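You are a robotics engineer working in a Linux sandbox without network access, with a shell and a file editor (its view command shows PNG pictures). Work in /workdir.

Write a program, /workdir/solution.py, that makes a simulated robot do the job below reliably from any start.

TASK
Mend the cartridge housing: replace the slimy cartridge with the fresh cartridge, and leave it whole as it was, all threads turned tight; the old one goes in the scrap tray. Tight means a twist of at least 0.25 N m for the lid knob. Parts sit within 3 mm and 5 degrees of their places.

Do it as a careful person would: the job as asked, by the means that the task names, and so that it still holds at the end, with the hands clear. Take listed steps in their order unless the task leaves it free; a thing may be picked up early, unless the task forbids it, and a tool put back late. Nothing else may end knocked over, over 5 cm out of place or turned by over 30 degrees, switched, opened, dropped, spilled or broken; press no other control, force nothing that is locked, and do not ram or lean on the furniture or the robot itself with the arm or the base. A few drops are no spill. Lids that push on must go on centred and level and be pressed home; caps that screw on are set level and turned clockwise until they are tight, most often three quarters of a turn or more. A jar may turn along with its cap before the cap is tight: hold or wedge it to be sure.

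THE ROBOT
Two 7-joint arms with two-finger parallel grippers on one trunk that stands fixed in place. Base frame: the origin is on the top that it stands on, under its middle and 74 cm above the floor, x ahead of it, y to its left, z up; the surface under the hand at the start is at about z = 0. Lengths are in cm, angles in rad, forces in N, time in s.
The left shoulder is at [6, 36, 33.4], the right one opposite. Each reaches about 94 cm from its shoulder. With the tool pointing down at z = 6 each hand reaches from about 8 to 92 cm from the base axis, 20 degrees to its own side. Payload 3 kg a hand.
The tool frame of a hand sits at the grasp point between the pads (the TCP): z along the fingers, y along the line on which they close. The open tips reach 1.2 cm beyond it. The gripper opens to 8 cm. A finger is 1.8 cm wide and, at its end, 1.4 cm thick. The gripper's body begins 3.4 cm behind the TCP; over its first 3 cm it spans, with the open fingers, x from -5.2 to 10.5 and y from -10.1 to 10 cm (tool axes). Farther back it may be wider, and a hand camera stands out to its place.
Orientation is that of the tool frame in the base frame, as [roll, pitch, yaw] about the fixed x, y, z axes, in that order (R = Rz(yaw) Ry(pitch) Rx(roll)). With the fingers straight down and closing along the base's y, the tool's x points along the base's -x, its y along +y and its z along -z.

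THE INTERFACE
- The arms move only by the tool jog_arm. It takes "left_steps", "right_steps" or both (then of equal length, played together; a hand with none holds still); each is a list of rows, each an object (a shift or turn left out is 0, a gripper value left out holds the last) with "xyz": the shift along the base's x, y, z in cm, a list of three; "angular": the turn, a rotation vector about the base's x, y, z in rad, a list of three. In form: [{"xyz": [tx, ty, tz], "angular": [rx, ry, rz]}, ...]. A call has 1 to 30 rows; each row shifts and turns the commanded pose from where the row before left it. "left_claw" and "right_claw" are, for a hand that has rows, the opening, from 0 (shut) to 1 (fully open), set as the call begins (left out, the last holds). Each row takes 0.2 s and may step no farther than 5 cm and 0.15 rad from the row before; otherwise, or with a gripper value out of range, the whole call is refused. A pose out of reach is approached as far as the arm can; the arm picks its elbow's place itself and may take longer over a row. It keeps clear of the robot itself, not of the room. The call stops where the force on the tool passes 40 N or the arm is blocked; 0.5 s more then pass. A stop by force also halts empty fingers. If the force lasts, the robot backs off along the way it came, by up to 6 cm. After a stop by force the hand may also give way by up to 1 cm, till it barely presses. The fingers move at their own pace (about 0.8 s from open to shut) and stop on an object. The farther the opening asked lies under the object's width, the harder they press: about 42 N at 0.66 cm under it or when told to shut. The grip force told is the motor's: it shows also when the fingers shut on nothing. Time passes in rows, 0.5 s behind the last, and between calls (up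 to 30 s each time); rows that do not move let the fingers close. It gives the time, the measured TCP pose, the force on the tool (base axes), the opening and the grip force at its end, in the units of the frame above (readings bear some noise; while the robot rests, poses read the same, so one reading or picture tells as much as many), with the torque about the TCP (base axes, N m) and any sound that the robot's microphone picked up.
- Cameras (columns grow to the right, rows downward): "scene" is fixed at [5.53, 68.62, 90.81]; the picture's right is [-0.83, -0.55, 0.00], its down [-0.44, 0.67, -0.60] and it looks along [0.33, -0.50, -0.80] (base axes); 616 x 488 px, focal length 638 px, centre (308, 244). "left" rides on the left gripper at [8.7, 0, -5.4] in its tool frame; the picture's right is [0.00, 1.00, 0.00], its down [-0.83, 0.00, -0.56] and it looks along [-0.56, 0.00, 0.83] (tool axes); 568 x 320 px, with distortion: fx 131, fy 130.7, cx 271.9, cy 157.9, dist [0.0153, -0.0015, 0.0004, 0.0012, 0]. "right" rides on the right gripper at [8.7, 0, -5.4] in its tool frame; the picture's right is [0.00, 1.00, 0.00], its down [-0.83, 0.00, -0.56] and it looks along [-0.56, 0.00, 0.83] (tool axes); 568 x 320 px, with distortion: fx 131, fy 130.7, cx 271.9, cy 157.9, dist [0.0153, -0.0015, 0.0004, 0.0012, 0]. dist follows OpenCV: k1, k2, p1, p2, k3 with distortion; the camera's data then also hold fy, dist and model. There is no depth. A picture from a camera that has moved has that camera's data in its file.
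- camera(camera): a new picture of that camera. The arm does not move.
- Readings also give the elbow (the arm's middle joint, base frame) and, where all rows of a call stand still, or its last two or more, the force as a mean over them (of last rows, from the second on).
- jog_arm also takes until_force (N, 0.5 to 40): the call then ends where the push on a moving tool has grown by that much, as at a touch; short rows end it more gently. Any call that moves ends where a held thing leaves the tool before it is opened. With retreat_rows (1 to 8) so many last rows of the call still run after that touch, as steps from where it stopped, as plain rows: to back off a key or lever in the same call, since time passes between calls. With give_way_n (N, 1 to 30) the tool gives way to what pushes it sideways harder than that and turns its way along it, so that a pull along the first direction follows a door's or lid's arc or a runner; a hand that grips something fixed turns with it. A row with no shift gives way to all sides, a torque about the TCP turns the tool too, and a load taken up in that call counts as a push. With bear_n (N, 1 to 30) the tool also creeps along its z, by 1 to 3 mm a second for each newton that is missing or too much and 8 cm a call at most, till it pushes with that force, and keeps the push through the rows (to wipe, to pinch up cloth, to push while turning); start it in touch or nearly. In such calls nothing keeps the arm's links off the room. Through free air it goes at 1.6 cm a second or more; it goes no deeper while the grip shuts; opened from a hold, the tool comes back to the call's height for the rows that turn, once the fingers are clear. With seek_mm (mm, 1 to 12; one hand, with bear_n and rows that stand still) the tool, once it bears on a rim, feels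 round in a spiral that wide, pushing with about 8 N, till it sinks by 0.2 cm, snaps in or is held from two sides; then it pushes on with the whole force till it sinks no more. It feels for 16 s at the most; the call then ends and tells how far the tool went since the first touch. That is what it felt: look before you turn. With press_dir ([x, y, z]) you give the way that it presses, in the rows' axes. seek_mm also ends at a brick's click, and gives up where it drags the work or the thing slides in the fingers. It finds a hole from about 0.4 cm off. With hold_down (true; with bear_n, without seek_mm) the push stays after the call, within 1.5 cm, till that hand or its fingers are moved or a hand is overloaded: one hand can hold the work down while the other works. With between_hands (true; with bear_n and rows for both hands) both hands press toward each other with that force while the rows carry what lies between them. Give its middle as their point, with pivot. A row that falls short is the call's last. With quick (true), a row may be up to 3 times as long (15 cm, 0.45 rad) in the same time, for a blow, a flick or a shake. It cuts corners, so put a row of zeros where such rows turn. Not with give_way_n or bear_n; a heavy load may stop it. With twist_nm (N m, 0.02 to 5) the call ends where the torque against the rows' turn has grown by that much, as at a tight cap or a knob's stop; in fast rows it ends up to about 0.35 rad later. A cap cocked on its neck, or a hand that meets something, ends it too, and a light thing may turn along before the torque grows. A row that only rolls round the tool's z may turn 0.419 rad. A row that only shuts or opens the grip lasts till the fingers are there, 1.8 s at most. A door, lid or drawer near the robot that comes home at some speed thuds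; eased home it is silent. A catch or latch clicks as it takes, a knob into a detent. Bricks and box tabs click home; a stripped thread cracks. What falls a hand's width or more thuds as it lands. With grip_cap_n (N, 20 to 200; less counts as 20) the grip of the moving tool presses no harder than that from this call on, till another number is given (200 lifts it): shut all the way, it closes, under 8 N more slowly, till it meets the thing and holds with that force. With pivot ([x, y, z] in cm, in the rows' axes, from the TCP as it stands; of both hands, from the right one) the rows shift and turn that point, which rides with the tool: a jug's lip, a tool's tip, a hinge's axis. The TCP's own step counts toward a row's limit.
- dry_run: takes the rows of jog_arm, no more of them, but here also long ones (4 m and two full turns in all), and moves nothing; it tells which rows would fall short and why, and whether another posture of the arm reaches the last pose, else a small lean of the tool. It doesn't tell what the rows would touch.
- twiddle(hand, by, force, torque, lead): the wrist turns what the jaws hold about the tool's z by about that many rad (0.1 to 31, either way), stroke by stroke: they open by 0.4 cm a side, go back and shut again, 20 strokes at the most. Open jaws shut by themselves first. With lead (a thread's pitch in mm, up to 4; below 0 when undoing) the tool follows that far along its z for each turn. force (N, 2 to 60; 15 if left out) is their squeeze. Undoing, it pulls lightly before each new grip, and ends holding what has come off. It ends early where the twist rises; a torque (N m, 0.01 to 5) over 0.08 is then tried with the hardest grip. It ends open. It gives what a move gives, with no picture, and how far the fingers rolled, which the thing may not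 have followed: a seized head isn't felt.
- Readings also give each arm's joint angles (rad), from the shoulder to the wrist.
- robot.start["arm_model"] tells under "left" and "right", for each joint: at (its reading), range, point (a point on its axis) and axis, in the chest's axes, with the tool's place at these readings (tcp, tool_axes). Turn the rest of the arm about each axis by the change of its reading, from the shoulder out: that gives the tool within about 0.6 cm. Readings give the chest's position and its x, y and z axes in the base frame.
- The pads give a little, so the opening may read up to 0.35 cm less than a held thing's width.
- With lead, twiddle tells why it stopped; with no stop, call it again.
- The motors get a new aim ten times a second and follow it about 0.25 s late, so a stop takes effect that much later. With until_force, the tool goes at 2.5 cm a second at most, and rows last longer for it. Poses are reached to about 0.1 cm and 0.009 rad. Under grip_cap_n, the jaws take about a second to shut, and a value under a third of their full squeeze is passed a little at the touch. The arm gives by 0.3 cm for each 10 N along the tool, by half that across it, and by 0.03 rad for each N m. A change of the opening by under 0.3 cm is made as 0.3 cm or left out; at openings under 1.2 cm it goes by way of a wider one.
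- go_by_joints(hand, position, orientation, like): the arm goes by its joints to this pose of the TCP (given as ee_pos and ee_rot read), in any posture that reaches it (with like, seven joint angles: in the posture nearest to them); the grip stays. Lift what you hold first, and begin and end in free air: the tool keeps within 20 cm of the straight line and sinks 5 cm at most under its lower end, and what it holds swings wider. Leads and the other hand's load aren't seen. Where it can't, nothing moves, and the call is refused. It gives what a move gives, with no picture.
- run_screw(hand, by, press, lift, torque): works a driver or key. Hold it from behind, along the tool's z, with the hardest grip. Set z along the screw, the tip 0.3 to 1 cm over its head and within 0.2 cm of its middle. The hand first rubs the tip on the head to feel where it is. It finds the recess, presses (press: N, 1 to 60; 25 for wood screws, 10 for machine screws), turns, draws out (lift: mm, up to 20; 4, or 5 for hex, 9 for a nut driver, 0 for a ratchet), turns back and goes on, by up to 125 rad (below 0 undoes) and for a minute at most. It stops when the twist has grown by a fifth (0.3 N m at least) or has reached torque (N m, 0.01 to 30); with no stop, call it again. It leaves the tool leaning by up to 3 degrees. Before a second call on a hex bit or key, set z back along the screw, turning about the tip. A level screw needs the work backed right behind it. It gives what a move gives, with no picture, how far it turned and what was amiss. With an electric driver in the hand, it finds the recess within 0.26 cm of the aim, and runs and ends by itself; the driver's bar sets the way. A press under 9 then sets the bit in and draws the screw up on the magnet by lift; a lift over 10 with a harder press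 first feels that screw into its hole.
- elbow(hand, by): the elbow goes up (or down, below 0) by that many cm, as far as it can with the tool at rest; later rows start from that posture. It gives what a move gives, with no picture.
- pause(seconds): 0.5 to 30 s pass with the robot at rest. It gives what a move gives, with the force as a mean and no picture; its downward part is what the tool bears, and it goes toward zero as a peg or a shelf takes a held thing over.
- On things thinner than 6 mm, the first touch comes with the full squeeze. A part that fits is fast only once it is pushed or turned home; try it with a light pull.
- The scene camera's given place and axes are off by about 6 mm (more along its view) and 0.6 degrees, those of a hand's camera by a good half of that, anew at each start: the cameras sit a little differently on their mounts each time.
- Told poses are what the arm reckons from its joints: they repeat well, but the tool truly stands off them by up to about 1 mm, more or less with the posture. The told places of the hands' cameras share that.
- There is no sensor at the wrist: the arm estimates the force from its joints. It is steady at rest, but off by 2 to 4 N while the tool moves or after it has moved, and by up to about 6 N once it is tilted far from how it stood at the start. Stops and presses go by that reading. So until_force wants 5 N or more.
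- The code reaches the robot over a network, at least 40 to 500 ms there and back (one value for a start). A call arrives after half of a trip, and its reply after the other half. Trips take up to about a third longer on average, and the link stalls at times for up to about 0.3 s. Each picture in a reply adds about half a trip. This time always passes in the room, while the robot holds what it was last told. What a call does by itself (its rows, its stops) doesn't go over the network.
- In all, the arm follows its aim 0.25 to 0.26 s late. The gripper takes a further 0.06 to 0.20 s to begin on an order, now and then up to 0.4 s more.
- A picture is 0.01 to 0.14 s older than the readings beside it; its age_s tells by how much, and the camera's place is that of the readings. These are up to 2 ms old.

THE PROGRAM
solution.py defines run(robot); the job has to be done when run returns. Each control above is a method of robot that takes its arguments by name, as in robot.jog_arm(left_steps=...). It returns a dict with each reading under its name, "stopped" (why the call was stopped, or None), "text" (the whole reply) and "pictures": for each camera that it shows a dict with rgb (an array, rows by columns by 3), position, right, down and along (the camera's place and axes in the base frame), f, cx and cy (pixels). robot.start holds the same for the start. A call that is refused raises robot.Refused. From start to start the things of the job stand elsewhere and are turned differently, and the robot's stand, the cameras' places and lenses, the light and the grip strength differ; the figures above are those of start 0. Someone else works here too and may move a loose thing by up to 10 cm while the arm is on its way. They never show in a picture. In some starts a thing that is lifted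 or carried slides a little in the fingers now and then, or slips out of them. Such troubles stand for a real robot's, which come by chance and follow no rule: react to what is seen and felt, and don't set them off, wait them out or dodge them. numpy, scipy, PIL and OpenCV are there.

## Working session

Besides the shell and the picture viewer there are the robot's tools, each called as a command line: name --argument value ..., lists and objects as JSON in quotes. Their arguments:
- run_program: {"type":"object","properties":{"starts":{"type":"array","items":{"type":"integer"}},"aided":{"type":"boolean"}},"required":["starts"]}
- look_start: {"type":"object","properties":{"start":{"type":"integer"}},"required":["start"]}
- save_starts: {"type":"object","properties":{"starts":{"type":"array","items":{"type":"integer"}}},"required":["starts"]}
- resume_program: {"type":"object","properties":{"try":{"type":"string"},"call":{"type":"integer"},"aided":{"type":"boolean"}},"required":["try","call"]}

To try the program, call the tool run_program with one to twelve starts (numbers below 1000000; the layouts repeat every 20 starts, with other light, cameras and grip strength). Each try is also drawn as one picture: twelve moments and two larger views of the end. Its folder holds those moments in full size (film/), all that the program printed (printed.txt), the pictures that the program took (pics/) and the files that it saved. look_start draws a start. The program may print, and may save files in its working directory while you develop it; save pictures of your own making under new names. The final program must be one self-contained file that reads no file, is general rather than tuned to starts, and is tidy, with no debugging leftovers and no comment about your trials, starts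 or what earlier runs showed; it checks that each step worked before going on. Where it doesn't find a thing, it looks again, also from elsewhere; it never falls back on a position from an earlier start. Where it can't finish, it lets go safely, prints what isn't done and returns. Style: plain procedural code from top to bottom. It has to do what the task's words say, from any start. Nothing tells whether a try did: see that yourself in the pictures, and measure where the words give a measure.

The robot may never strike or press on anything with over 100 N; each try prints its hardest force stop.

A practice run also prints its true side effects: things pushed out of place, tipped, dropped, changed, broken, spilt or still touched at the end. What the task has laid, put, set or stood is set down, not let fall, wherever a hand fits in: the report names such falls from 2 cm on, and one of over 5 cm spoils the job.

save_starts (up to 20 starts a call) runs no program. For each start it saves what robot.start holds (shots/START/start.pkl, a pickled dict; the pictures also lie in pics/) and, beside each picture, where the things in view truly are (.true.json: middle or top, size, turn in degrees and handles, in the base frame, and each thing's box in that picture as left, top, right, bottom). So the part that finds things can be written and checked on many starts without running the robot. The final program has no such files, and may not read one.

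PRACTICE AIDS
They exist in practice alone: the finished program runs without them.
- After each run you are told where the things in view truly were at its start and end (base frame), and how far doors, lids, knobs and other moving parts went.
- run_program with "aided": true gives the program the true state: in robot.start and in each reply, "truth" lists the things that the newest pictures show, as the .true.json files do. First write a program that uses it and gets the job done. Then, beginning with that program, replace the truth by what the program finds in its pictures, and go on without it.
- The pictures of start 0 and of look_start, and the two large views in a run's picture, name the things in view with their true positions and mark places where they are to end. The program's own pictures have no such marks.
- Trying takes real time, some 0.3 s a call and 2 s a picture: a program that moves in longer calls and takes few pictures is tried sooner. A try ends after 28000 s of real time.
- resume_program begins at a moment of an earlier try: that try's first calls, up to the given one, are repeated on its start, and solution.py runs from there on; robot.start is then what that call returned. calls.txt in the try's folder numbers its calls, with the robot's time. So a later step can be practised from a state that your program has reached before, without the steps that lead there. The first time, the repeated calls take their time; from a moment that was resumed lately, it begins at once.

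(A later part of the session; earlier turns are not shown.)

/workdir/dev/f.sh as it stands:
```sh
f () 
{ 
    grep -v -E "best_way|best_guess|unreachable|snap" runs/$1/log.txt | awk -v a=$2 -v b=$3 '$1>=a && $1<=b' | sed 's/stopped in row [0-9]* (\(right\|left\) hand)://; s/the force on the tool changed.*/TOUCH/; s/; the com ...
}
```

View /workdir/start0/pics/000_scene.png

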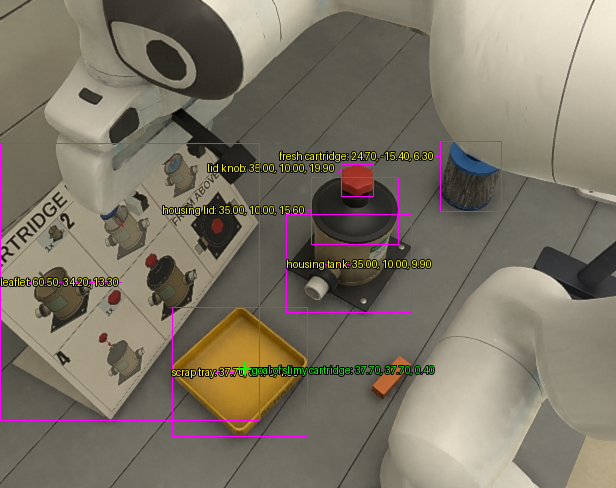

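```bash
cd /workdir && . dev/f.sh; f 020_start0 0 9999 | cut -c1-170; ls shots | head -30; ls runs/020_start0; cat runs/021_start3/printed.txt | cut -c1-260; cat runs/022_start3/printed.txt | cut -c1-260
```

```text
   0.0 > survey 
  10.0 survey -> None 
  10.0 > set_aside  knob
  10.0  > find  knob None
  10.0   > calibrate  right
  13.4    measure pic knob [35.0, 10.0, 18.5] -> ([34.89, 10.07, 18.98],-0.00) 
  16.8    measure pic knob [35.0, 10.0, 18.5] -> ([34.96, 10.0, 18.96],-0.00) 
  20.5    measure pic knob [35.0, 10.0, 18.5] -> ([35.06, 10.02, 18.95],0.00) 
  20.5   calibrate -> None [-0.39, 0.02, 0.28]
  22.5   measure pic knob [35.0, 10.0, 18.5] -> ([34.98, 10.12, 18.49],-0.00) 
  22.5  find -> True where [34.98, 10.12, 18.5] err [-0.02, 0.12, 0.0] tilt 0
  22.5  free_spot knob -> [51.75, -3.25, 0.0] 
  22.5  > shift  right knob [51.75, -3.25, 0.0]
  22.5   > pick  right knob
  30.2    feel_down  right ([34.98, 10.12, 20.3],0.52,0.00) -> True at ([34.91, 10.12, 20.34],0.52,-0.00) gap 7.0 F [-0.8, 1.0, 0.7]  
 157.6    undo_knob  right -> None at ([34.99, 9.99, 21.14],4.94,-0.01) gap 4.34 F [0.3, 1.9, -1.0]  
 157.6   pick -> True at ([34.99, 9.99, 21.14],4.94,-0.01) gap 4.34 F [0.3, 1.9, -1.0]  
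 157.6   > set_down  right knob [51.75, -3.25, 0.0]
 172.0     feel_down  right ([51.75, -3.25, 3.8],2.85,0.00) -> True at ([51.81, -3.25, 3.94],2.85,-0.00) gap 4.34 F [0.2, 1.3, 0.3]  
 174.7      move  right (([51.75, -3.25, 1.2],2.85,0.00)) 0.25 -> False at ([51.74, -3.23, 1.7],2.85,-0.00) gap 4.34 F [-0.5, 2.1, 1.1]  TOUCH
 176.1      move  right (([51.75, -3.25, 1.2],2.85,0.00)) 0.25 -> False at ([51.78, -3.21, 1.69],2.85,-0.00) gap 4.34 F [0.2, 2.5, 1.5]  TOUCH
 176.1     feel_down  right ([51.75, -3.25, 1.2],2.85,0.00) 0.25 -> False at ([51.78, -3.21, 1.69],2.85,-0.00) gap 4.34 F [0.2, 2.5, 1.5]  TOUCH
 176.1    lower  right ([51.75, -3.25, 1.8],2.85,0.00) -> -0.11 at ([51.78, -3.21, 1.69],2.85,-0.00) gap 4.34 F [0.2, 2.5, 1.5]  TOUCH
 176.1   set_down -> True at ([51.78, -3.21, 1.69],2.85,-0.00) gap 4.34 F [0.2, 2.5, 1.5]  TOUCH
 179.6  shift -> True 
 179.6  > find  knob None
 187.3   feel_down  right ([49.13, -4.76, 10.02],3.67,0.71) -> True at ([49.13, -4.74, 10.03],3.66,0.71) gap 7.94 F [2.9, 3.1, -0.8]  
 187.3   measure pic knob [51.75, -3.25, 0.0] -> ([51.82, -3.1, -0.1],0.23) 
 187.3  find -> True where [51.82, -3.1, 0.0] err [0.02, 0.1, 0.0] tilt 0
 187.3 set_aside -> None 
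 187.3 > set_aside  lid
 187.3  > find  lid None
 191.2   measure pic lid [35.25, 10.0, 12.7] -> ([35.02, 10.14, 12.76],-0.46) 
 191.2  find -> True where [35.02, 10.14, 12.7] err [0.02, 0.14, 0.0] tilt 0
 191.2  free_spot lid -> [42.75, -16.25, 0.0] 
 191.2  > shift  right lid [42.75, -16.25, 0.0]
 191.2   > pick  right lid
 200.6    feel_down  right ([35.02, 10.14, 17.6],1.05,0.00) -> True at ([35.01, 10.2, 17.59],1.05,-0.00) gap 6.95 F [-0.8, 1.6, 2.1]  
 203.8   pick -> True at ([35.05, 10.08, 17.69],1.05,-0.01) gap 4.38 F [-1.7, -2.7, 11.0]  
 203.8   > set_down  right lid [42.75, -16.25, 0.0]
 216.6     feel_down  right ([42.75, -16.25, 6.9],1.05,0.00) -> True at ([42.76, -16.21, 6.89],1.05,0.00) gap 4.38 F [-0.3, 1.9, -0.3]  
 219.2      move  right (([42.75, -16.25, 4.3],1.05,0.00)) 0.25 -> False at ([42.78, -16.19, 5.0],1.05,0.00) gap 4.38 F [-0.9, 0.5, 0.6]  TOUCH
 220.3      move  right (([42.75, -16.25, 4.3],1.05,0.00)) 0.25 -> False at ([42.81, -16.18, 4.97],1.05,-0.00) gap 4.38 F [-1.3, 0.7, -0.5]  TOUCH
 220.3     feel_down  right ([42.75, -16.25, 4.3],1.05,0.00) 0.25 -> False at ([42.81, -16.18, 4.97],1.05,-0.00) gap 4.38 F [-1.3, 0.7, -0.5]  TOUCH
 220.3    lower  right ([42.75, -16.25, 4.9],1.05,0.00) -> 0.07 at ([42.81, -16.18, 4.97],1.05,-0.00) gap 4.38 F [-1.3, 0.7, -0.5]  TOUCH
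 220.3   set_down -> True at ([42.81, -16.18, 4.97],1.05,-0.00) gap 4.38 F [-1.3, 0.7, -0.5]  TOUCH
 223.5  shift -> True 
 223.5  > find  lid None
 229.3   feel_down  right ([44.26, -13.63, 13.02],1.05,0.71) -> True at ([44.26, -13.58, 13.0],1.05,0.72) gap 7.98 F [-3.4, -0.5, 1.6]  
 229.3   measure pic lid [43.0, -16.25, 0.0] -> ([42.74, -16.19, -0.0],-0.52) 
 229.3  find -> True where [42.74, -16.19, 0.0] err [0.04, 0.11, 0.0] tilt 0
 229.3 set_aside -> None 
 229.3 > scrap  old cartridge
 229.3  > find  tray None
 229.3   > calibrate  left
 240.2    measure pic tank [34.75, 10.0, 0.0] -> ([34.77, 9.99, 1.01],0.18) 
 243.9    measure pic tank [35.0, 9.75, 0.0] -> ([34.95, 9.76, 1.02],-0.09) 
 247.3    measure pic tank [35.0, 9.75, 0.0] -> ([35.15, 9.78, 1.01],-0.45) 
 247.3   calibrate -> None [-0.58, 0.25, 0.84]
 250.7   measure pic tray [38.0, 37.5, 0.0] -> ([37.88, 37.73, 0.0],0.00) 
 250.7  find -> True where [37.88, 37.73, 0.0] err [0.18, 0.03, 0.0] tilt 0
 250.7  > find  old cartridge left
 254.1   measure pic old cartridge [35.25, 10.0, 2.0] -> ([35.02, 10.02, 2.09],-0.25) 
 254.1  find -> True where [35.02, 10.02, 2.0] err [0.02, 0.02, 0.0] tilt 0
 254.1  > shift  left old cartridge [37.88, 37.73, 0.4]
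 254.1   > pick  left old cartridge
 260.7    feel_down  left ([35.52, 10.02, 14.15],0.00,0.71) -> True at ([35.49, 10.03, 14.16],-0.01,0.72) gap 6.4 F [2.4, 0.0, -0.4]  
 263.8   pick -> True at ([35.12, 9.99, 14.14],0.00,0.72) gap 4.1 F [2.9, 1.1, 0.0]  
 263.8   > set_down  left old cartridge [37.88, 37.73, 0.4]
 277.1     feel_down  left ([37.93, 37.64, 14.55],-1.04,0.71) -> True at ([37.93, 37.67, 14.63],-1.04,0.71) gap 4.1 F [2.1, -0.6, -2.2]  
 280.0      move  left (([37.93, 37.64, 11.95],-1.04,0.71)) 0.25 -> False at ([37.97, 37.66, 12.54],-1.04,0.72) gap 4.1 F [1.6, 0.8, 1.0]  TOUCH
 281.2      move  left (([37.93, 37.64, 11.95],-1.04,0.71)) 0.25 -> False at ([37.96, 37.61, 12.53],-1.04,0.72) gap 4.1 F [0.6, 1.0, -0.1]  TOUCH
 281.2     feel_down  left ([37.93, 37.64, 11.95],-1.04,0.71) 0.25 -> False at ([37.96, 37.61, 12.53],-1.04,0.72) gap 4.1 F [0.6, 1.0, -0.1]  TOUCH
 281.2    lower  left ([37.93, 37.64, 12.55],-1.04,0.71) -> -0.02 at ([37.96, 37.61, 12.53],-1.04,0.72) gap 4.1 F [0.6, 1.0, -0.1]  TOUCH
 281.2   set_down -> True at ([37.96, 37.61, 12.53],-1.04,0.72) gap 4.1 F [0.6, 1.0, -0.1]  TOUCH
 284.4  shift -> True 
 284.4  > find  tray None
 286.6   measure pic tray [38.0, 37.75, 0.0] -> ([37.85, 37.72, 0.0],0.00) 
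 286.6  find -> True where [37.85, 37.72, 0.0] err [0.15, 0.02, 0.0] tilt 0
 286.6  > find  old cartridge left
 288.8   measure pic old cartridge [38.0, 37.75, 0.0] -> ([37.92, 37.73, -0.0],-0.47) 
 288.8  find -> True where [37.92, 37.73, 0.4] err [0.02, 0.03, 0.0] tilt 0
 288.8 scrap -> None 
 288.8 > fit  fresh cartridge
 288.8  > find  tank right
 301.4   feel_down  right ([37.94, 10.81, 26.22],0.26,0.71) -> True at ([37.9, 10.72, 26.2],0.26,0.71) gap 7.98 F [-2.2, 0.4, 1.5]  
 301.4   measure pic tank [35.0, 10.0, 0.0] -> ([34.98, 10.09, -0.03],-0.52) 
 301.4  find -> True where [34.98, 10.09, 0.0] err [-0.02, 0.09, 0.0] tilt 0
 301.4  > find  fresh cartridge None
 307.0   feel_down  right ([27.43, -14.47, 19.72],0.26,0.71) -> True at ([27.51, -14.5, 19.73],0.26,0.72) gap 7.98 F [-0.9, 0.6, 0.8]  
 307.0   measure pic fresh cartridge [24.5, -15.5, 0.0] -> ([24.68, -15.37, -0.15],0.10) 
 307.0  find -> True where [24.68, -15.37, 0.0] err [-0.02, 0.03, 0.0] tilt 0
 307.0  > shift  right fresh cartridge [34.98, 10.09, 2.0]
 307.0   > pick  right fresh cartridge
 312.2    feel_down  right ([25.16, -15.24, 12.15],0.26,0.71) -> True at ([25.13, -15.14, 12.09],0.26,0.71) gap 6.38 F [-2.8, -0.4, 2.0]  
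 315.2   pick -> True at ([24.83, -15.36, 12.1],0.26,0.71) gap 4.19 F [-1.8, -0.3, 2.1]  
 315.2   > set_down  right fresh cartridge [34.98, 10.09, 2.0]
 328.2     feel_down  right ([35.08, 10.11, 16.15],0.26,0.71) -> True at ([35.05, 10.11, 16.2],0.26,0.71) gap 4.18 F [-1.7, 0.8, 1.4]  
 331.0      move  right (([35.08, 10.11, 13.55],0.26,0.71)) 0.25 -> False at ([35.12, 10.13, 14.12],0.26,0.71) gap 4.18 F [-1.1, 0.7, 2.9]  TOUCH
 332.3      move  right (([35.08, 10.11, 13.55],0.26,0.71)) 0.25 -> False at ([35.14, 10.13, 14.12],0.26,0.71) gap 4.18 F [-0.8, 0.5, 2.9]  TOUCH
 332.3     feel_down  right ([35.08, 10.11, 13.55],0.26,0.71) 0.25 -> False at ([35.14, 10.13, 14.12],0.26,0.71) gap 4.18 F [-0.8, 0.5, 2.9]  TOUCH
 332.3    lower  right ([35.08, 10.11, 14.15],0.26,0.71) -> -0.03 at ([35.14, 10.13, 14.12],0.26,0.71) gap 4.18 F [-0.8, 0.5, 2.9]  TOUCH
 332.3   set_down -> True at ([35.14, 10.13, 14.12],0.26,0.71) gap 4.18 F [-0.8, 0.5, 2.9]  TOUCH
 335.5  shift -> True 
 335.5  > find  fresh cartridge right
 337.7   measure pic fresh cartridge [34.75, 10.0, 2.0] -> ([34.95, 10.15, 2.01],-0.17) 
 337.7  find -> True where [34.95, 10.15, 2.0] err [-0.05, 0.05, 0.0] tilt 0
 337.7 fit -> None 
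 337.7 > fit  lid
 337.7  > find  tank right
 339.7   measure pic tank [35.0, 10.25, 0.0] -> ([35.0, 10.1, -0.02],-0.48) 
 339.7  find -> True where [35.0, 10.1, 0.0] err [-0.0, 0.1, 0.0] tilt 0
 339.7  > find  lid None
 347.9   feel_down  right ([45.67, -15.41, 13.02],0.26,0.71) -> True at ([45.59, -15.4, 12.99],0.27,0.72) gap 7.97 F [-1.4, 0.0, 0.6]  
 347.9   measure pic lid [43.0, -16.25, 0.0] -> ([42.74, -16.23, 0.05],0.34) 
 347.9  find -> True where [42.74, -16.23, 0.0] err [0.04, 0.07, 0.0] tilt 0
 347.9  > shift  right lid [35.0, 10.1, 12.7]
 347.9   > pick  right lid
 357.8    feel_down  right ([42.74, -16.23, 4.9],1.05,0.00) -> True at ([42.73, -16.23, 4.94],1.05,0.00) gap 6.97 F [-0.3, 0.9, 0.5]  
 361.0   pick -> True at ([42.75, -16.19, 4.98],1.05,0.00) gap 4.38 F [-1.9, 1.7, 8.5]  
 361.0   > set_down  right lid [35.0, 10.1, 12.7]
 363.5    move  right (([42.75, -16.19, 26.4],1.05,0.00),([35.0, 10.1, 26.4],1.05,0.00)) 3.00 -> False at ([42.57, -15.76, 26.31],1.05,-0.01) gap 1.4 F [0.4, 1.8, 1.3]  t
 363.5   set_down -> False at ([42.57, -15.76, 26.31],1.05,-0.01) gap 1.4 F [0.4, 1.8, 1.3]  the held thing left the tool
 367.1  shift -> False 
 367.1  > find  lid None
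 372.9   feel_down  right ([44.08, -13.14, 13.02],1.05,0.71) -> True at ([44.12, -13.22, 12.99],1.05,0.71) gap 8.0 F [-2.6, 1.3, 1.9]  thud
 372.9   measure pic lid [42.0, -13.5, 0.0] -> ([41.36, -13.12, -0.04],-0.33) 
 377.8   feel_down  right ([42.88, -10.49, 13.02],1.05,0.71) -> True at ([42.8, -10.42, 13.03],1.05,0.71) gap 8.0 F [-1.1, -0.2, 1.9]  thud
 377.8   measure pic lid [41.75, -12.75, 0.0] -> ([41.35, -13.06, 0.02],0.39) 
 377.8  find -> True where [41.35, -13.06, 0.0] err [0.05, 0.14, 0.0] tilt 0
 377.8  > find  tank right
 381.3   measure pic tank [35.0, 10.0, 0.0] -> ([35.02, 10.07, -0.02],-0.35) 
 381.3  find -> True where [35.02, 10.07, 0.0] err [0.02, 0.07, 0.0] tilt 0
 381.3  > find  lid None
 389.4   feel_down  right ([42.86, -10.43, 13.02],1.05,0.71) -> True at ([42.91, -10.32, 13.01],1.05,0.72) gap 8.0 F [-0.8, 0.2, 0.7]  thud
 389.4   measure pic lid [41.75, -13.0, 0.0] -> ([41.34, -13.07, 0.03],0.46) 
 389.4  find -> True where [41.34, -13.07, 0.0] err [0.04, 0.13, 0.0] tilt 0
 389.4  > shift  right lid [35.02, 10.07, 12.7]
 389.4   > pick  right lid
 398.6    feel_down  right ([41.34, -13.07, 4.9],1.05,0.00) -> True at ([41.27, -13.03, 4.95],1.05,0.00) gap 7.0 F [-0.3, 1.7, 1.2]  thud
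 401.6   pick -> True at ([41.35, -13.09, 4.96],1.05,-0.00) gap 4.37 F [0.0, 0.2, 5.2]  thud
 401.6   > set_down  right lid [35.02, 10.07, 12.7]
 410.1     feel_down  right ([35.02, 10.07, 19.6],1.05,0.00) -> True at ([35.03, 10.06, 19.55],1.05,-0.00) gap 4.37 F [0.8, 0.7, -0.9]  thud
 412.9      move  right (([35.02, 10.07, 17.0],1.05,0.00)) 0.25 -> False at ([35.04, 10.1, 17.62],1.05,-0.00) gap 4.37 F [0.8, 1.0, 2.7]  TOUCH
 414.1      move  right (([35.02, 10.07, 17.0],1.05,0.00)) 0.25 -> False at ([35.05, 10.12, 17.62],1.05,-0.00) gap 4.37 F [0.4, 2.0, 0.7]  TOUCH
 414.1     feel_down  right ([35.02, 10.07, 17.0],1.05,0.00) 0.25 -> False at ([35.05, 10.12, 17.62],1.05,-0.00) gap 4.37 F [0.4, 2.0, 0.7]  TOUCH
 414.1    lower  right ([35.02, 10.07, 17.6],1.05,0.00) -> 0.02 at ([35.05, 10.12, 17.62],1.05,-0.00) gap 4.37 F [0.4, 2.0, 0.7]  TOUCH
 414.1   set_down -> True at ([35.05, 10.12, 17.62],1.05,-0.00) gap 4.37 F [0.4, 2.0, 0.7]  TOUCH
 417.3  shift -> True 
 417.3  > find  lid right
 420.3   measure pic lid [35.25, 10.25, 12.7] -> ([35.02, 10.16, 12.67],-0.26) 
 420.3  find -> True where [35.02, 10.16, 12.7] err [0.02, 0.06, 0.0] tilt 0
 420.3 fit -> None 
 420.3 > fit  knob
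 420.3  > find  lid right
 422.3   measure pic lid [35.25, 10.5, 12.7] -> ([35.02, 10.18, 12.7],-0.21) 
 422.3  find -> True where [35.02, 10.18, 12.7] err [0.02, 0.08, 0.0] tilt 0
 422.3  > find  knob None
 434.2   feel_down  right ([53.33, -5.73, 10.02],-1.05,0.71) -> True at ([53.4, -5.68, 10.03],-1.05,0.71) gap 7.97 F [0.2, 1.2, 0.6]  thud
 434.2   measure pic knob [51.75, -3.0, 0.0] -> ([51.76, -3.12, -0.17],0.23) 
 434.2  find -> True where [51.76, -3.12, 0.0] err [-0.04, 0.08, 0.0] tilt 0
 434.2  > shift  right knob [35.02, 10.18, 18.5]
 434.2   > pick  right knob
 449.3    feel_down  right ([51.76, -3.12, 1.8],1.80,0.00) -> True at ([51.7, -3.07, 1.75],1.80,0.00) gap 6.97 F [0.8, 1.5, 1.6]  thud
 452.1   pick -> True at ([51.85, -3.1, 1.84],1.79,-0.01) gap 4.34 F [0.5, 1.8, 1.2]  thud
 452.1   > set_down  right knob [35.02, 10.18, 19.0]
 457.8     feel_down  right ([35.02, 10.18, 22.8],1.79,0.00) -> True at ([34.99, 10.18, 22.83],1.80,0.00) gap 4.34 F [0.0, 2.6, 0.2]  thud
 460.4      move  right (([35.02, 10.18, 20.2],1.79,0.00)) 0.25 -> False at ([35.0, 10.05, 20.86],1.79,-0.00) gap 4.34 F [-0.8, -0.2, 0.3]  TOUCH
 461.4      move  right (([35.02, 10.18, 20.2],1.79,0.00)) 0.25 -> False at ([35.0, 10.05, 20.86],1.79,0.00) gap 4.34 F [-0.4, 0.2, 0.2]  TOUCH
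 461.4     feel_down  right ([35.02, 10.18, 20.2],1.79,0.00) 0.25 -> False at ([35.0, 10.05, 20.86],1.79,0.00) gap 4.34 F [-0.4, 0.2, 0.2]  TOUCH
 461.4    lower  right ([35.02, 10.18, 20.8],1.79,0.00) -> 0.06 at ([35.0, 10.05, 20.86],1.79,0.00) gap 4.34 F [-0.4, 0.2, 0.2]  TOUCH
 461.4   set_down -> True at ([35.0, 10.05, 20.86],1.79,0.00) gap 4.34 F [-0.4, 0.2, 0.2]  TOUCH
 598.1   tighten_knob  right -> True at ([34.69, 10.18, 20.52],2.29,-0.01) gap 6.7 F [0.6, 1.7, 0.5] the twist at the wrist rose to the torque asked for thud
 599.7  shift -> True 
 599.7  > find  knob right
 603.0   measure pic knob [34.5, 10.25, 18.5] -> ([34.74, 10.2, 18.46],-0.35) 
 603.0  find -> True where [34.74, 10.2, 18.5] err [0.04, 0.1, 0.0] tilt 0
 603.0  > set_aside  knob
 603.0   > find  knob None
 605.0    measure pic knob [34.5, 10.25, 18.5] -> ([34.73, 10.21, 18.45],-0.35) 
 605.0   find -> True where [34.73, 10.21, 18.5] err [0.03, 0.11, 0.0] tilt 0
 605.0   free_spot knob -> [38.75, -10.75, 0.0] 
 605.0   > shift  right knob [38.75, -10.75, 0.0]
 605.0    > pick  right knob
 612.3     feel_down  right ([34.73, 10.21, 20.3],1.22,0.00) -> True at ([34.71, 10.14, 20.29],1.22,-0.00) gap 7.0 F [-0.3, 1.1, 0.2]  thud
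 764.6     undo_knob  right -> None at ([34.91, 10.12, 21.37],4.05,-0.00) gap 4.34 F [0.8, 1.4, -0.6]  thud
 764.6    pick -> True at ([34.91, 10.12, 21.37],4.05,-0.00) gap 4.34 F [0.8, 1.4, -0.6]  thud
 764.6    > set_down  right knob [38.75, -10.75, 0.0]
 778.3      feel_down  right ([38.75, -10.75, 3.8],2.21,0.00) -> True at ([38.83, -10.79, 3.73],2.21,0.00) gap 4.34 F [0.6, 1.3, 0.1]  thud
 781.0       move  right (([38.75, -10.75, 1.2],2.21,0.00)) 0.25 -> False at ([38.72, -10.81, 1.7],2.21,0.00) gap 4.34 F [-0.2, 1.5, 0.6]  TOUCH
< truncated lines 191-198 >
....11],-0.40) 
 794.2   find -> True where [38.7, -10.6, 0.0] err [0.0, 0.1, 0.0] tilt 0
 794.2  set_aside -> None 
 794.2  > find  lid right
 798.0   measure pic lid [35.25, 10.25, 12.7] -> ([34.81, 10.23, 12.76],0.40) 
 798.0  find -> True where [34.81, 10.23, 12.7] err [0.01, 0.13, 0.0] tilt 0
 798.0  > find  knob None
 807.3   feel_down  right ([35.67, -10.6, 10.02],3.14,0.71) -> True at ([35.65, -10.59, 10.11],3.14,0.71) gap 7.94 F [2.8, 2.9, -2.5]  thud
 807.3   measure pic knob [38.5, -10.5, 0.0] -> ([38.7, -10.59, -0.11],-0.40) 
 807.3  find -> True where [38.7, -10.59, 0.0] err [-0.0, 0.11, 0.0] tilt 0
 807.3  > shift  right knob [34.81, 10.23, 18.5]
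 807.3   > pick  right knob
 820.3    feel_down  right ([38.7, -10.59, 1.8],1.17,0.00) -> True at ([38.71, -10.64, 1.78],1.17,-0.00) gap 6.95 F [0.9, 1.3, -0.1]  thud
 823.3   pick -> True at ([38.65, -10.58, 1.82],1.17,-0.00) gap 4.34 F [0.5, 0.8, -0.6]  thud
 823.3   > set_down  right knob [34.81, 10.23, 19.0]
 829.1     feel_down  right ([34.81, 10.23, 22.8],1.17,0.00) -> True at ([34.85, 10.21, 22.87],1.17,0.01) gap 4.34 F [0.2, 1.9, -0.4]  thud
 831.9      move  right (([34.81, 10.23, 20.2],1.17,0.00)) 0.25 -> False at ([34.84, 10.18, 20.77],1.17,-0.00) gap 4.34 F [-2.2, 2.7, 0.0]  TOUCH
 833.0      move  right (([34.81, 10.23, 20.2],1.17,0.00)) 0.25 -> False at ([34.85, 10.18, 20.77],1.17,-0.00) gap 4.34 F [-3.6, 2.5, 0.5]  TOUCH
 833.0     feel_down  right ([34.81, 10.23, 20.2],1.17,0.00) 0.25 -> False at ([34.85, 10.18, 20.77],1.17,-0.00) gap 4.34 F [-3.6, 2.5, 0.5]  TOUCH
 833.0    lower  right ([34.81, 10.23, 20.8],1.17,0.00) -> -0.03 at ([34.85, 10.18, 20.77],1.17,-0.00) gap 4.34 F [-3.6, 2.5, 0.5]  TOUCH
 833.0   set_down -> True at ([34.85, 10.18, 20.77],1.17,-0.00) gap 4.34 F [-3.6, 2.5, 0.5]  TOUCH
 969.5   tighten_knob  right -> True at ([34.59, 10.1, 20.18],1.65,0.02) gap 6.68 F [0.4, 0.5, -0.7] the twist at the wrist rose to the torque asked for thud
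 971.3  shift -> True 
 971.3  > find  knob right
 974.3   measure pic knob [34.5, 10.0, 18.5] -> ([34.51, 10.08, 18.39],0.06) 
 974.3  find -> True where [34.51, 10.08, 18.5] err [0.01, 0.08, 0.0] tilt 0
 974.3  > set_aside  knob
 974.3   > find  knob None
 976.3    measure pic knob [34.25, 10.0, 18.5] -> ([34.5, 10.07, 18.41],0.06) 
 976.3   find -> True where [34.5, 10.07, 18.5] err [0.0, 0.07, 0.0] tilt 0
 976.3   free_spot knob -> [38.25, -10.75, 0.0] 
 976.3   > shift  right knob [38.25, -10.75, 0.0]
 976.3    > pick  right knob
 983.1     feel_down  right ([34.5, 10.07, 20.3],0.59,0.00) -> True at ([34.53, 10.14, 20.28],0.59,-0.00) gap 6.98 F [0.8, 0.5, -0.2]  thud
1137.4     undo_knob  right -> None at ([34.59, 9.86, 21.29],4.12,0.01) gap 4.34 F [1.4, 0.8, -0.8]  thud
1137.4    pick -> True at ([34.59, 9.86, 21.29],4.12,0.01) gap 4.34 F [1.4, 0.8, -0.8]  thud
1137.4    > set_down  right knob [38.25, -10.75, 0.0]
1151.1      feel_down  right ([38.25, -10.75, 3.8],2.29,0.00) -> True at ([38.32, -10.7, 3.78],2.29,0.00) gap 4.34 F [0.7, 0.8, 1.0]  thud
1153.9       move  right (([38.25, -10.75, 1.2],2.29,0.00)) 0.25 -> False at ([38.23, -10.66, 1.77],2.29,0.00) gap 4.34 F [1.4, 0.7, 0.2]  TOUCH
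1155.0       move  right (([38.25, -10.75, 1.2],2.29,0.00)) 0.25 -> False at ([38.22, -10.65, 1.77],2.29,0.00) gap 4.34 F [0.9, 0.6, 0.8]  TOUCH
1155.0      feel_down  right ([38.25, -10.75, 1.2],2.29,0.00) 0.25 -> False at ([38.22, -10.65, 1.77],2.29,0.00) gap 4.34 F [0.9, 0.6, 0.8]  TOUCH
1155.0     lower  right ([38.25, -10.75, 1.8],2.29,0.00) -> -0.03 at ([38.22, -10.65, 1.77],2.29,0.00) gap 4.34 F [0.9, 0.6, 0.8]  TOUCH
1155.0    set_down -> True at ([38.22, -10.65, 1.77],2.29,0.00) gap 4.34 F [0.9, 0.6, 0.8]  TOUCH
1158.4   shift -> True 
1158.4   > find  knob None
1166.4    feel_down  right ([35.32, -9.97, 10.02],2.88,0.71) -> True at ([35.32, -9.98, 10.03],2.87,0.72) gap 7.94 F [1.6, 3.9, -0.5]  thud
1166.4    measure pic knob [38.25, -10.5, 0.0] -> ([38.24, -10.56, -0.1],-0.33) 
1166.4   find -> True where [38.24, -10.56, 0.0] err [0.04, 0.04, 0.0] tilt 0
1166.4  set_aside -> None 
1166.4  > find  lid right
1170.2   measure pic lid [34.75, 10.25, 12.7] -> ([34.56, 10.04, 12.75],-0.18) 
1170.2  find -> True where [34.56, 10.04, 12.7] err [0.06, 0.14, 0.0] tilt 0
1170.2  > find  knob None
1179.4   feel_down  right ([35.21, -10.56, 10.02],3.14,0.71) -> True at ([35.2, -10.42, 10.04],3.14,0.72) gap 7.94 F [3.4, 2.5, -1.3]  thud
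1179.4   measure pic knob [38.25, -10.5, 0.0] -> ([38.24, -10.54, -0.11],-0.33) 
1179.4  find -> True where [38.24, -10.54, 0.0] err [0.04, 0.06, 0.0] tilt 0
1179.4  > shift  right knob [34.56, 10.04, 18.5]
1179.4   > pick  right knob
1192.3    feel_down  right ([38.24, -10.54, 1.8],1.24,0.00) -> True at ([38.23, -10.51, 1.72],1.24,-0.00) gap 6.95 F [1.1, 1.8, 1.5]  thud
1195.3   pick -> True at ([38.23, -10.48, 1.84],1.25,0.00) gap 4.34 F [1.1, 1.7, 0.7]  thud
1195.3   > set_down  right knob [34.56, 10.04, 19.0]
1200.8     feel_down  right ([34.56, 10.04, 22.8],1.25,0.00) -> True at ([34.58, 10.02, 22.86],1.25,0.00) gap 4.34 F [-0.1, 0.4, -0.1]  thud
1203.4      move  right (([34.56, 10.04, 20.2],1.25,0.00)) 0.25 -> False at ([34.58, 10.09, 20.84],1.25,0.00) gap 4.34 F [0.9, 1.0, 0.6]  TOUCH
1204.6      move  right (([34.56, 10.04, 20.2],1.25,0.00)) 0.25 -> False at ([34.58, 10.09, 20.84],1.25,0.00) gap 4.34 F [2.0, 1.3, 1.4]  TOUCH
1204.6     feel_down  right ([34.56, 10.04, 20.2],1.25,0.00) 0.25 -> False at ([34.58, 10.09, 20.84],1.25,0.00) gap 4.34 F [2.0, 1.3, 1.4]  TOUCH
1204.6    lower  right ([34.56, 10.04, 20.8],1.25,0.00) -> 0.04 at ([34.58, 10.09, 20.84],1.25,0.00) gap 4.34 F [2.0, 1.3, 1.4]  TOUCH
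1204.6   set_down -> True at ([34.58, 10.09, 20.84],1.25,0.00) gap 4.34 F [2.0, 1.3, 1.4]  TOUCH
1339.1   tighten_knob  right -> True at ([34.38, 9.87, 20.28],1.75,-0.01) gap 6.68 F [0.1, 0.8, 0.3] the twist at the wrist rose to the torque asked for thud
1340.8  shift -> True 
1340.8  > find  knob right
1343.9   measure pic knob [34.25, 9.75, 18.5] -> ([34.32, 9.97, 18.42],0.16) 
1343.9  find -> True where [34.32, 9.97, 18.5] err [0.02, 0.07, 0.0] tilt 0
1343.9  > set_aside  knob
1343.9   > find  knob None
1346.1    measure pic knob [34.25, 9.75, 18.5] -> ([34.32, 9.97, 18.43],0.16) 
1346.1   find -> True where [34.32, 9.97, 18.5] err [0.02, 0.07, 0.0] tilt 0
1346.1   free_spot knob -> [30.25, -10.75, 0.0] 
1346.1   > shift  right knob [30.25, -10.75, 0.0]
1346.1    > pick  right knob
1353.1     feel_down  right ([34.32, 9.97, 20.3],0.68,0.00) -> True at ([34.31, 9.98, 20.24],0.68,-0.00) gap 6.98 F [-0.6, 2.0, 1.0]  thud
1506.2     undo_knob  right -> None at ([34.41, 9.73, 21.32],4.19,0.01) gap 4.34 F [-0.2, 1.2, 0.3]  thud
1506.2    pick -> True at ([34.41, 9.73, 21.32],4.19,0.01) gap 4.34 F [-0.2, 1.2, 0.3]  thud
1506.2    > set_down  right knob [30.25, -10.75, 0.0]
1520.9      feel_down  right ([30.25, -10.75, 3.8],1.84,0.00) -> True at ([30.24, -10.69, 3.77],1.84,-0.01) gap 4.34 F [-0.3, 1.3, -0.1]  thud
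1523.6       move  right (([30.25, -10.75, 1.2],1.84,0.00)) 0.25 -> False at ([30.17, -10.86, 1.76],1.84,0.00) gap 4.34 F [-0.4, 0.2, 2.0]  TOUCH
1524.8       move  right (([30.25, -10.75, 1.2],1.84,0.00)) 0.25 -> False at ([30.23, -10.81, 1.76],1.84,0.00) gap 4.34 F [-0.8, 0.2, 2.4]  TOUCH
1524.8      feel_down  right ([30.25, -10.75, 1.2],1.84,0.00) 0.25 -> False at ([30.23, -10.81, 1.76],1.84,0.00) gap 4.34 F [-0.8, 0.2, 2.4]  TOUCH
1524.8     lower  right ([30.25, -10.75, 1.8],1.84,0.00) -> -0.04 at ([30.23, -10.81, 1.76],1.84,0.00) gap 4.34 F [-0.8, 0.2, 2.4]  TOUCH
1524.8    set_down -> True at ([30.23, -10.81, 1.76],1.84,0.00) gap 4.34 F [-0.8, 0.2, 2.4]  TOUCH
1528.0   shift -> True 
1528.0   > find  knob None
1536.1    feel_down  right ([27.63, -9.24, 10.02],2.62,0.71) -> True at ([27.62, -9.23, 10.11],2.62,0.71) gap 7.94 F [2.1, 2.7, 0.4]  thud
1536.1    measure pic knob [30.25, -10.75, 0.0] -> ([30.25, -10.68, -0.12],0.27) 
1536.1   find -> True where [30.25, -10.68, 0.0] err [0.05, 0.12, 0.0] tilt 0
1536.1  set_aside -> None 
1536.1  > find  lid right
1539.9   measure pic lid [34.25, 10.25, 12.7] -> ([34.38, 9.92, 12.73],-0.40) 
1539.9  find -> True where [34.38, 9.92, 12.7] err [-0.02, 0.12, 0.0] tilt 0
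1539.9  > find  knob None
1549.1   feel_down  right ([27.62, -9.17, 10.02],2.62,0.71) -> True at ([27.65, -9.21, 10.0],2.62,0.71) gap 7.94 F [1.9, 2.5, -0.2]  thud
1549.1   measure pic knob [30.25, -10.75, 0.0] -> ([30.27, -10.7, -0.13],0.27) 
1549.1  find -> True where [30.27, -10.7, 0.0] err [0.07, 0.1, 0.0] tilt 0
1549.1  > shift  right knob [34.38, 9.92, 18.5]
1549.1   > pick  right knob
1562.0    feel_down  right ([30.27, -10.7, 1.8],0.79,0.00) -> True at ([30.24, -10.82, 1.83],0.79,0.00) gap 6.95 F [0.8, 1.5, 1.2]  thud
1565.0   pick -> True at ([30.29, -10.64, 1.82],0.79,-0.01) gap 4.34 F [0.2, 1.9, 1.5]  thud
1565.0   > set_down  right knob [34.38, 9.92, 19.0]
1568.0    move  right (([30.29, -10.64, 23.3],0.79,-0.01),([34.38, 9.92, 23.3],0.79,0.00)) 3.00 -> False at ([31.77, -2.94, 23.23],0.79,0.01) gap 0.0 F [0.6, 2.5, 1.2]  t
1568.0   set_down -> False at ([31.77, -2.94, 23.23],0.79,0.01) gap 0.0 F [0.6, 2.5, 1.2]  the held thing left the tool
1571.6  shift -> False 
1571.6  > find  knob None
1584.2   feel_down  right ([28.84, -3.72, 10.02],3.40,0.71) -> True at ([28.91, -3.69, 10.03],3.40,0.71) gap 8.0 F [3.2, 3.4, 0.7]  thud
1584.2   measure pic knob [55.75, -9.5, 0.0] -> None 
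1593.6   feel_down  right ([52.82, -8.72, 10.02],2.88,0.71) -> True at ([52.86, -8.66, 10.04],2.88,0.72) gap 8.0 F [2.0, 3.0, -0.7]  thud
1593.6   measure pic knob [58.75, -10.5, 0.0] -> ([58.97, -10.51, -1.08],-0.52) 
1599.6   feel_down  right ([56.05, -9.72, 10.02],2.88,0.71) -> True at ([56.05, -9.7, 9.97],2.88,0.71) gap 8.0 F [2.1, 1.9, 0.2]  thud
1599.6   measure pic knob [59.0, -10.5, 0.0] -> ([59.08, -10.55, -1.15],-0.52) 
1599.6  find -> True where [59.08, -10.55, -1.15] err [-0.02, 0.05, -1.15] tilt 180
1599.6  > find  lid right
1604.0   measure pic lid [34.25, 10.25, 12.7] -> ([34.42, 9.94, 12.77],-0.24) 
1604.0  find -> True where [34.42, 9.94, 12.7] err [0.02, 0.14, 0.0] tilt 0
1604.0  > find  knob None
1613.8   feel_down  right ([56.15, -9.77, 10.02],2.88,0.71) -> True at ([56.14, -9.78, 9.99],2.88,0.71) gap 8.0 F [2.8, 2.2, -0.5]  thud
1613.8   measure pic knob [59.0, -10.5, 0.0] -> ([59.08, -10.54, -1.18],-0.52) 
1613.8  find -> True where [59.08, -10.54, -1.18] err [-0.02, 0.06, -1.18] tilt 180
1613.8  > shift  right knob [34.42, 9.94, 18.5]
1613.8   > pick  right knob
1626.8     move  right (([59.08, -10.54, 0.62],1.05,0.00)) 1.00 -> False at ([59.01, -10.47, 1.21],1.06,0.00) gap 7.0 F [-0.4, -0.6, 2.7]  TOUCH
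1627.9     move  right (([59.08, -10.54, 0.62],1.05,0.00)) 1.00 -> False at ([59.01, -10.46, 1.21],1.06,0.00) gap 7.0 F [0.0, -0.7, 1.9]  TOUCH
1627.9    feel_down  right ([59.08, -10.54, 0.62],1.05,0.00) -> False at ([59.01, -10.46, 1.21],1.06,0.00) gap 7.0 F [0.0, -0.7, 1.9]  TOUCH
1629.5   pick -> False at ([59.04, -10.45, 6.19],1.06,0.00) gap 7.0 F [0.6, 0.8, 0.5]  thud
1629.5  shift -> False 
1629.5  > find  knob None
1636.9   feel_down  right ([59.86, -7.62, 10.02],1.31,0.71) -> True at ([59.85, -7.6, 9.99],1.30,0.72) gap 8.0 F [-0.1, -0.1, 1.2]  thud
1636.9   measure pic knob [59.0, -10.5, 0.0] -> ([59.06, -10.59, -1.2],-0.52) 
1636.9  find -> True where [59.06, -10.59, -1.2] err [-0.04, 0.01, -1.2] tilt 180
0
1
10
11
12
13
14
15
16
17
18
19
2
3
4
5
6
7
8
9
calls.txt
film
film.png
log.txt
pics
pics.pkl
printed.txt
solution.py
state.pkl
start 433.6 [24.89, 5.07, 20.82] [-3.138e+00 -2.000e-03 -1.080e+00] None None  [([24.9, 5.1], -90.0), ([25.0, 5.0], -2.0)] [-0.09 -0.26  1.25  2.52  0.37  0.74 -1.19]
0 452.0 [24.8, 4.74, 20.83] [-3.134  0.    -2.44 ] 4.503 3  [([24.6, 4.5], -94.0), ([24.6, 4.5], 100.0)] [-0.07 -0.28  1.23  2.53  0.38  0.75  0.16]
1 471.4 [24.66, 4.49, 20.78] [-3.135  0.007  2.477] 4.503 3  [([24.6, 4.5], -94.0), ([24.6, 4.5], -159.0)] [-0.04 -0.27  1.2   2.53  0.36  0.75  1.54]
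2 499.6 [24.66, 4.46, 20.67] [-3.133 -0.011 -2.034] 4.503 3  [([24.6, 4.5], -94.0), ([24.6, 4.5], -56.0)] [ 0.37 -0.14  0.78  2.54  0.14  0.71 -0.07]
3 519.6 [24.63, 4.48, 20.58] [-3.128  0.005  2.885] 4.503 3  [([24.6, 4.5], -94.0), ([24.6, 4.5], 45.0)] [ 0.18 -0.17  0.97  2.54  0.2   0.72  1.25]
4 548.2 [24.66, 4.47, 20.44] [-3.126 -0.019 -1.63 ] 4.503 3  [([24.6, 4.5], -94.0), ([24.7, 4.5], 146.0)] [ 0.3  -0.14  0.86  2.55  0.13  0.7  -0.46]
5 575.0 [24.64, 4.46, 20.32] [-3.131 -0.021 -1.681] 2.862 4 the twist at the wrist rose to [([24.6, 4.6], -94.0), ([24.6, 4.5], -37.0)] [ 0.31 -0.13  0.84  2.54  0.13  0.71 -0.41]
check 588.1 [24.63, 4.49, 20.28] [-3.135 -0.024 -1.737] 0.017 2 the twist at the wrist rose to [([24.5, 4.5], -95.0), ([24.6, 4.5], -39.0)] [ 0.31 -0.13  0.84  2.54  0.13  0.72 -0.35]
time: 588.1
left_ee_pos: [28.02, 62.02, 44.97]
left_ee_rot: [-3.14, 0.002, 3.141]
left_contact_force: [1.5, 1.0, 0.9]
left_mean force: [1.52, 1.03, 0.98]
left_moment: [-0.02, 0.31, 0.07]
left_finger_gap: 7.94
left_grip_force: 0.2
left_joint angles: [-0.246, -0.791, -0.443, 2.395, -0.309, 1.489, -0.543]
left_elbow: [-11.61, 35.19, 60.91]
right_ee_pos: [24.63, 4.49, 20.28]
right_ee_rot: [-3.135, -0.024, -1.737]
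right_contact_force: [-0.8, 0.3, -0.3]
right_mean force: [-0.81, 0.26, -0.23]
right_moment: [-0.03, -0.25, 0.0]
right_finger_gap: 6.68
right_grip_force: 0.0
right_joint angles: [0.312, -0.129, 0.84, 2.539, 0.127, 0.716, -0.354]
right_elbow: [5.42, -29.71, 65.5]
chest position: [0.01, -0.01, 33.41]
chest axes: [[1.0, 0.0, 0.0], [0.0, 1.0, 0.0], [0.0, 0.0, 1.0]]
fingers rolled: 0.017
strokes: 2
stopped: the twist at the wrist rose to the torque asked for
start 433.6 [24.89, 5.07, 20.82] [-3.14, -0.0, -1.08] 4.38 [5.5, 5.5, -2.1] None None  [([24.9, 5.1], -90.0), ([25.0, 5.0], -2.0)] [-0.09 -0.26  1.25  2.52  0.37  0.74 -1.19]
0 439.3 [24.71, 4.95, 20.87] [-3.13, 0.0, -1.88] 6.68 [0.7, 0.9, -0.3] 0.803 1  [([25.0, 4.9], -90.0), ([25.1, 4.9], -48.0)] [-0.03 -0.25  1.19  2.53  0.33  0.73 -0.36]
1 446.0 [25.05, 4.9, 20.89] [-3.14, 0.0, -2.68] 6.68 [0.5, 0.4, -0.4] 0.803 1  [([25.0, 4.9], -90.0), ([25.1, 4.9], -93.0)] [-0.03 -0.24  1.18  2.53  0.32  0.73  0.44]
2 452.6 [25.08, 4.86, 20.95] [3.14, 0.0, 2.8] 6.68 [0.5, 0.1, -0.9] 0.803 1  [([25.0, 4.9], -91.0), ([25.1, 4.9], -140.0)] [-0.07 -0.26  1.22  2.52  0.36  0.74  1.22]
3 459.3 [25.12, 4.85, 20.97] [3.14, 0.0, 2.0] 6.68 [0.4, 0.3, -1.0] 0.803 1  [([25.1, 4.9], -91.0), ([25.1, 4.8], 174.0)] [-0.14 -0.33  1.3   2.52  0.46  0.77  1.94]
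4 473.2 [25.12, 4.79, 20.92] [-3.14, 0.0, 2.16] 6.68 [1.3, 1.1, 0.4] 0.803 1  [([25.1, 4.9], -91.0), ([25.1, 4.8], 127.0)] [-0.04 -0.24  1.19  2.52  0.33  0.74  1.87]
5 486.8 [25.12, 4.79, 20.9] [-3.14, 0.01, 2.15] 6.75 [1.1, 0.5, -0.6] 0.803 1  [([25.1, 4.9], -91.0), ([25.1, 4.8], 81.0)] [ 0.05 -0.2   1.1   2.52  0.26  0.73  1.94]
```

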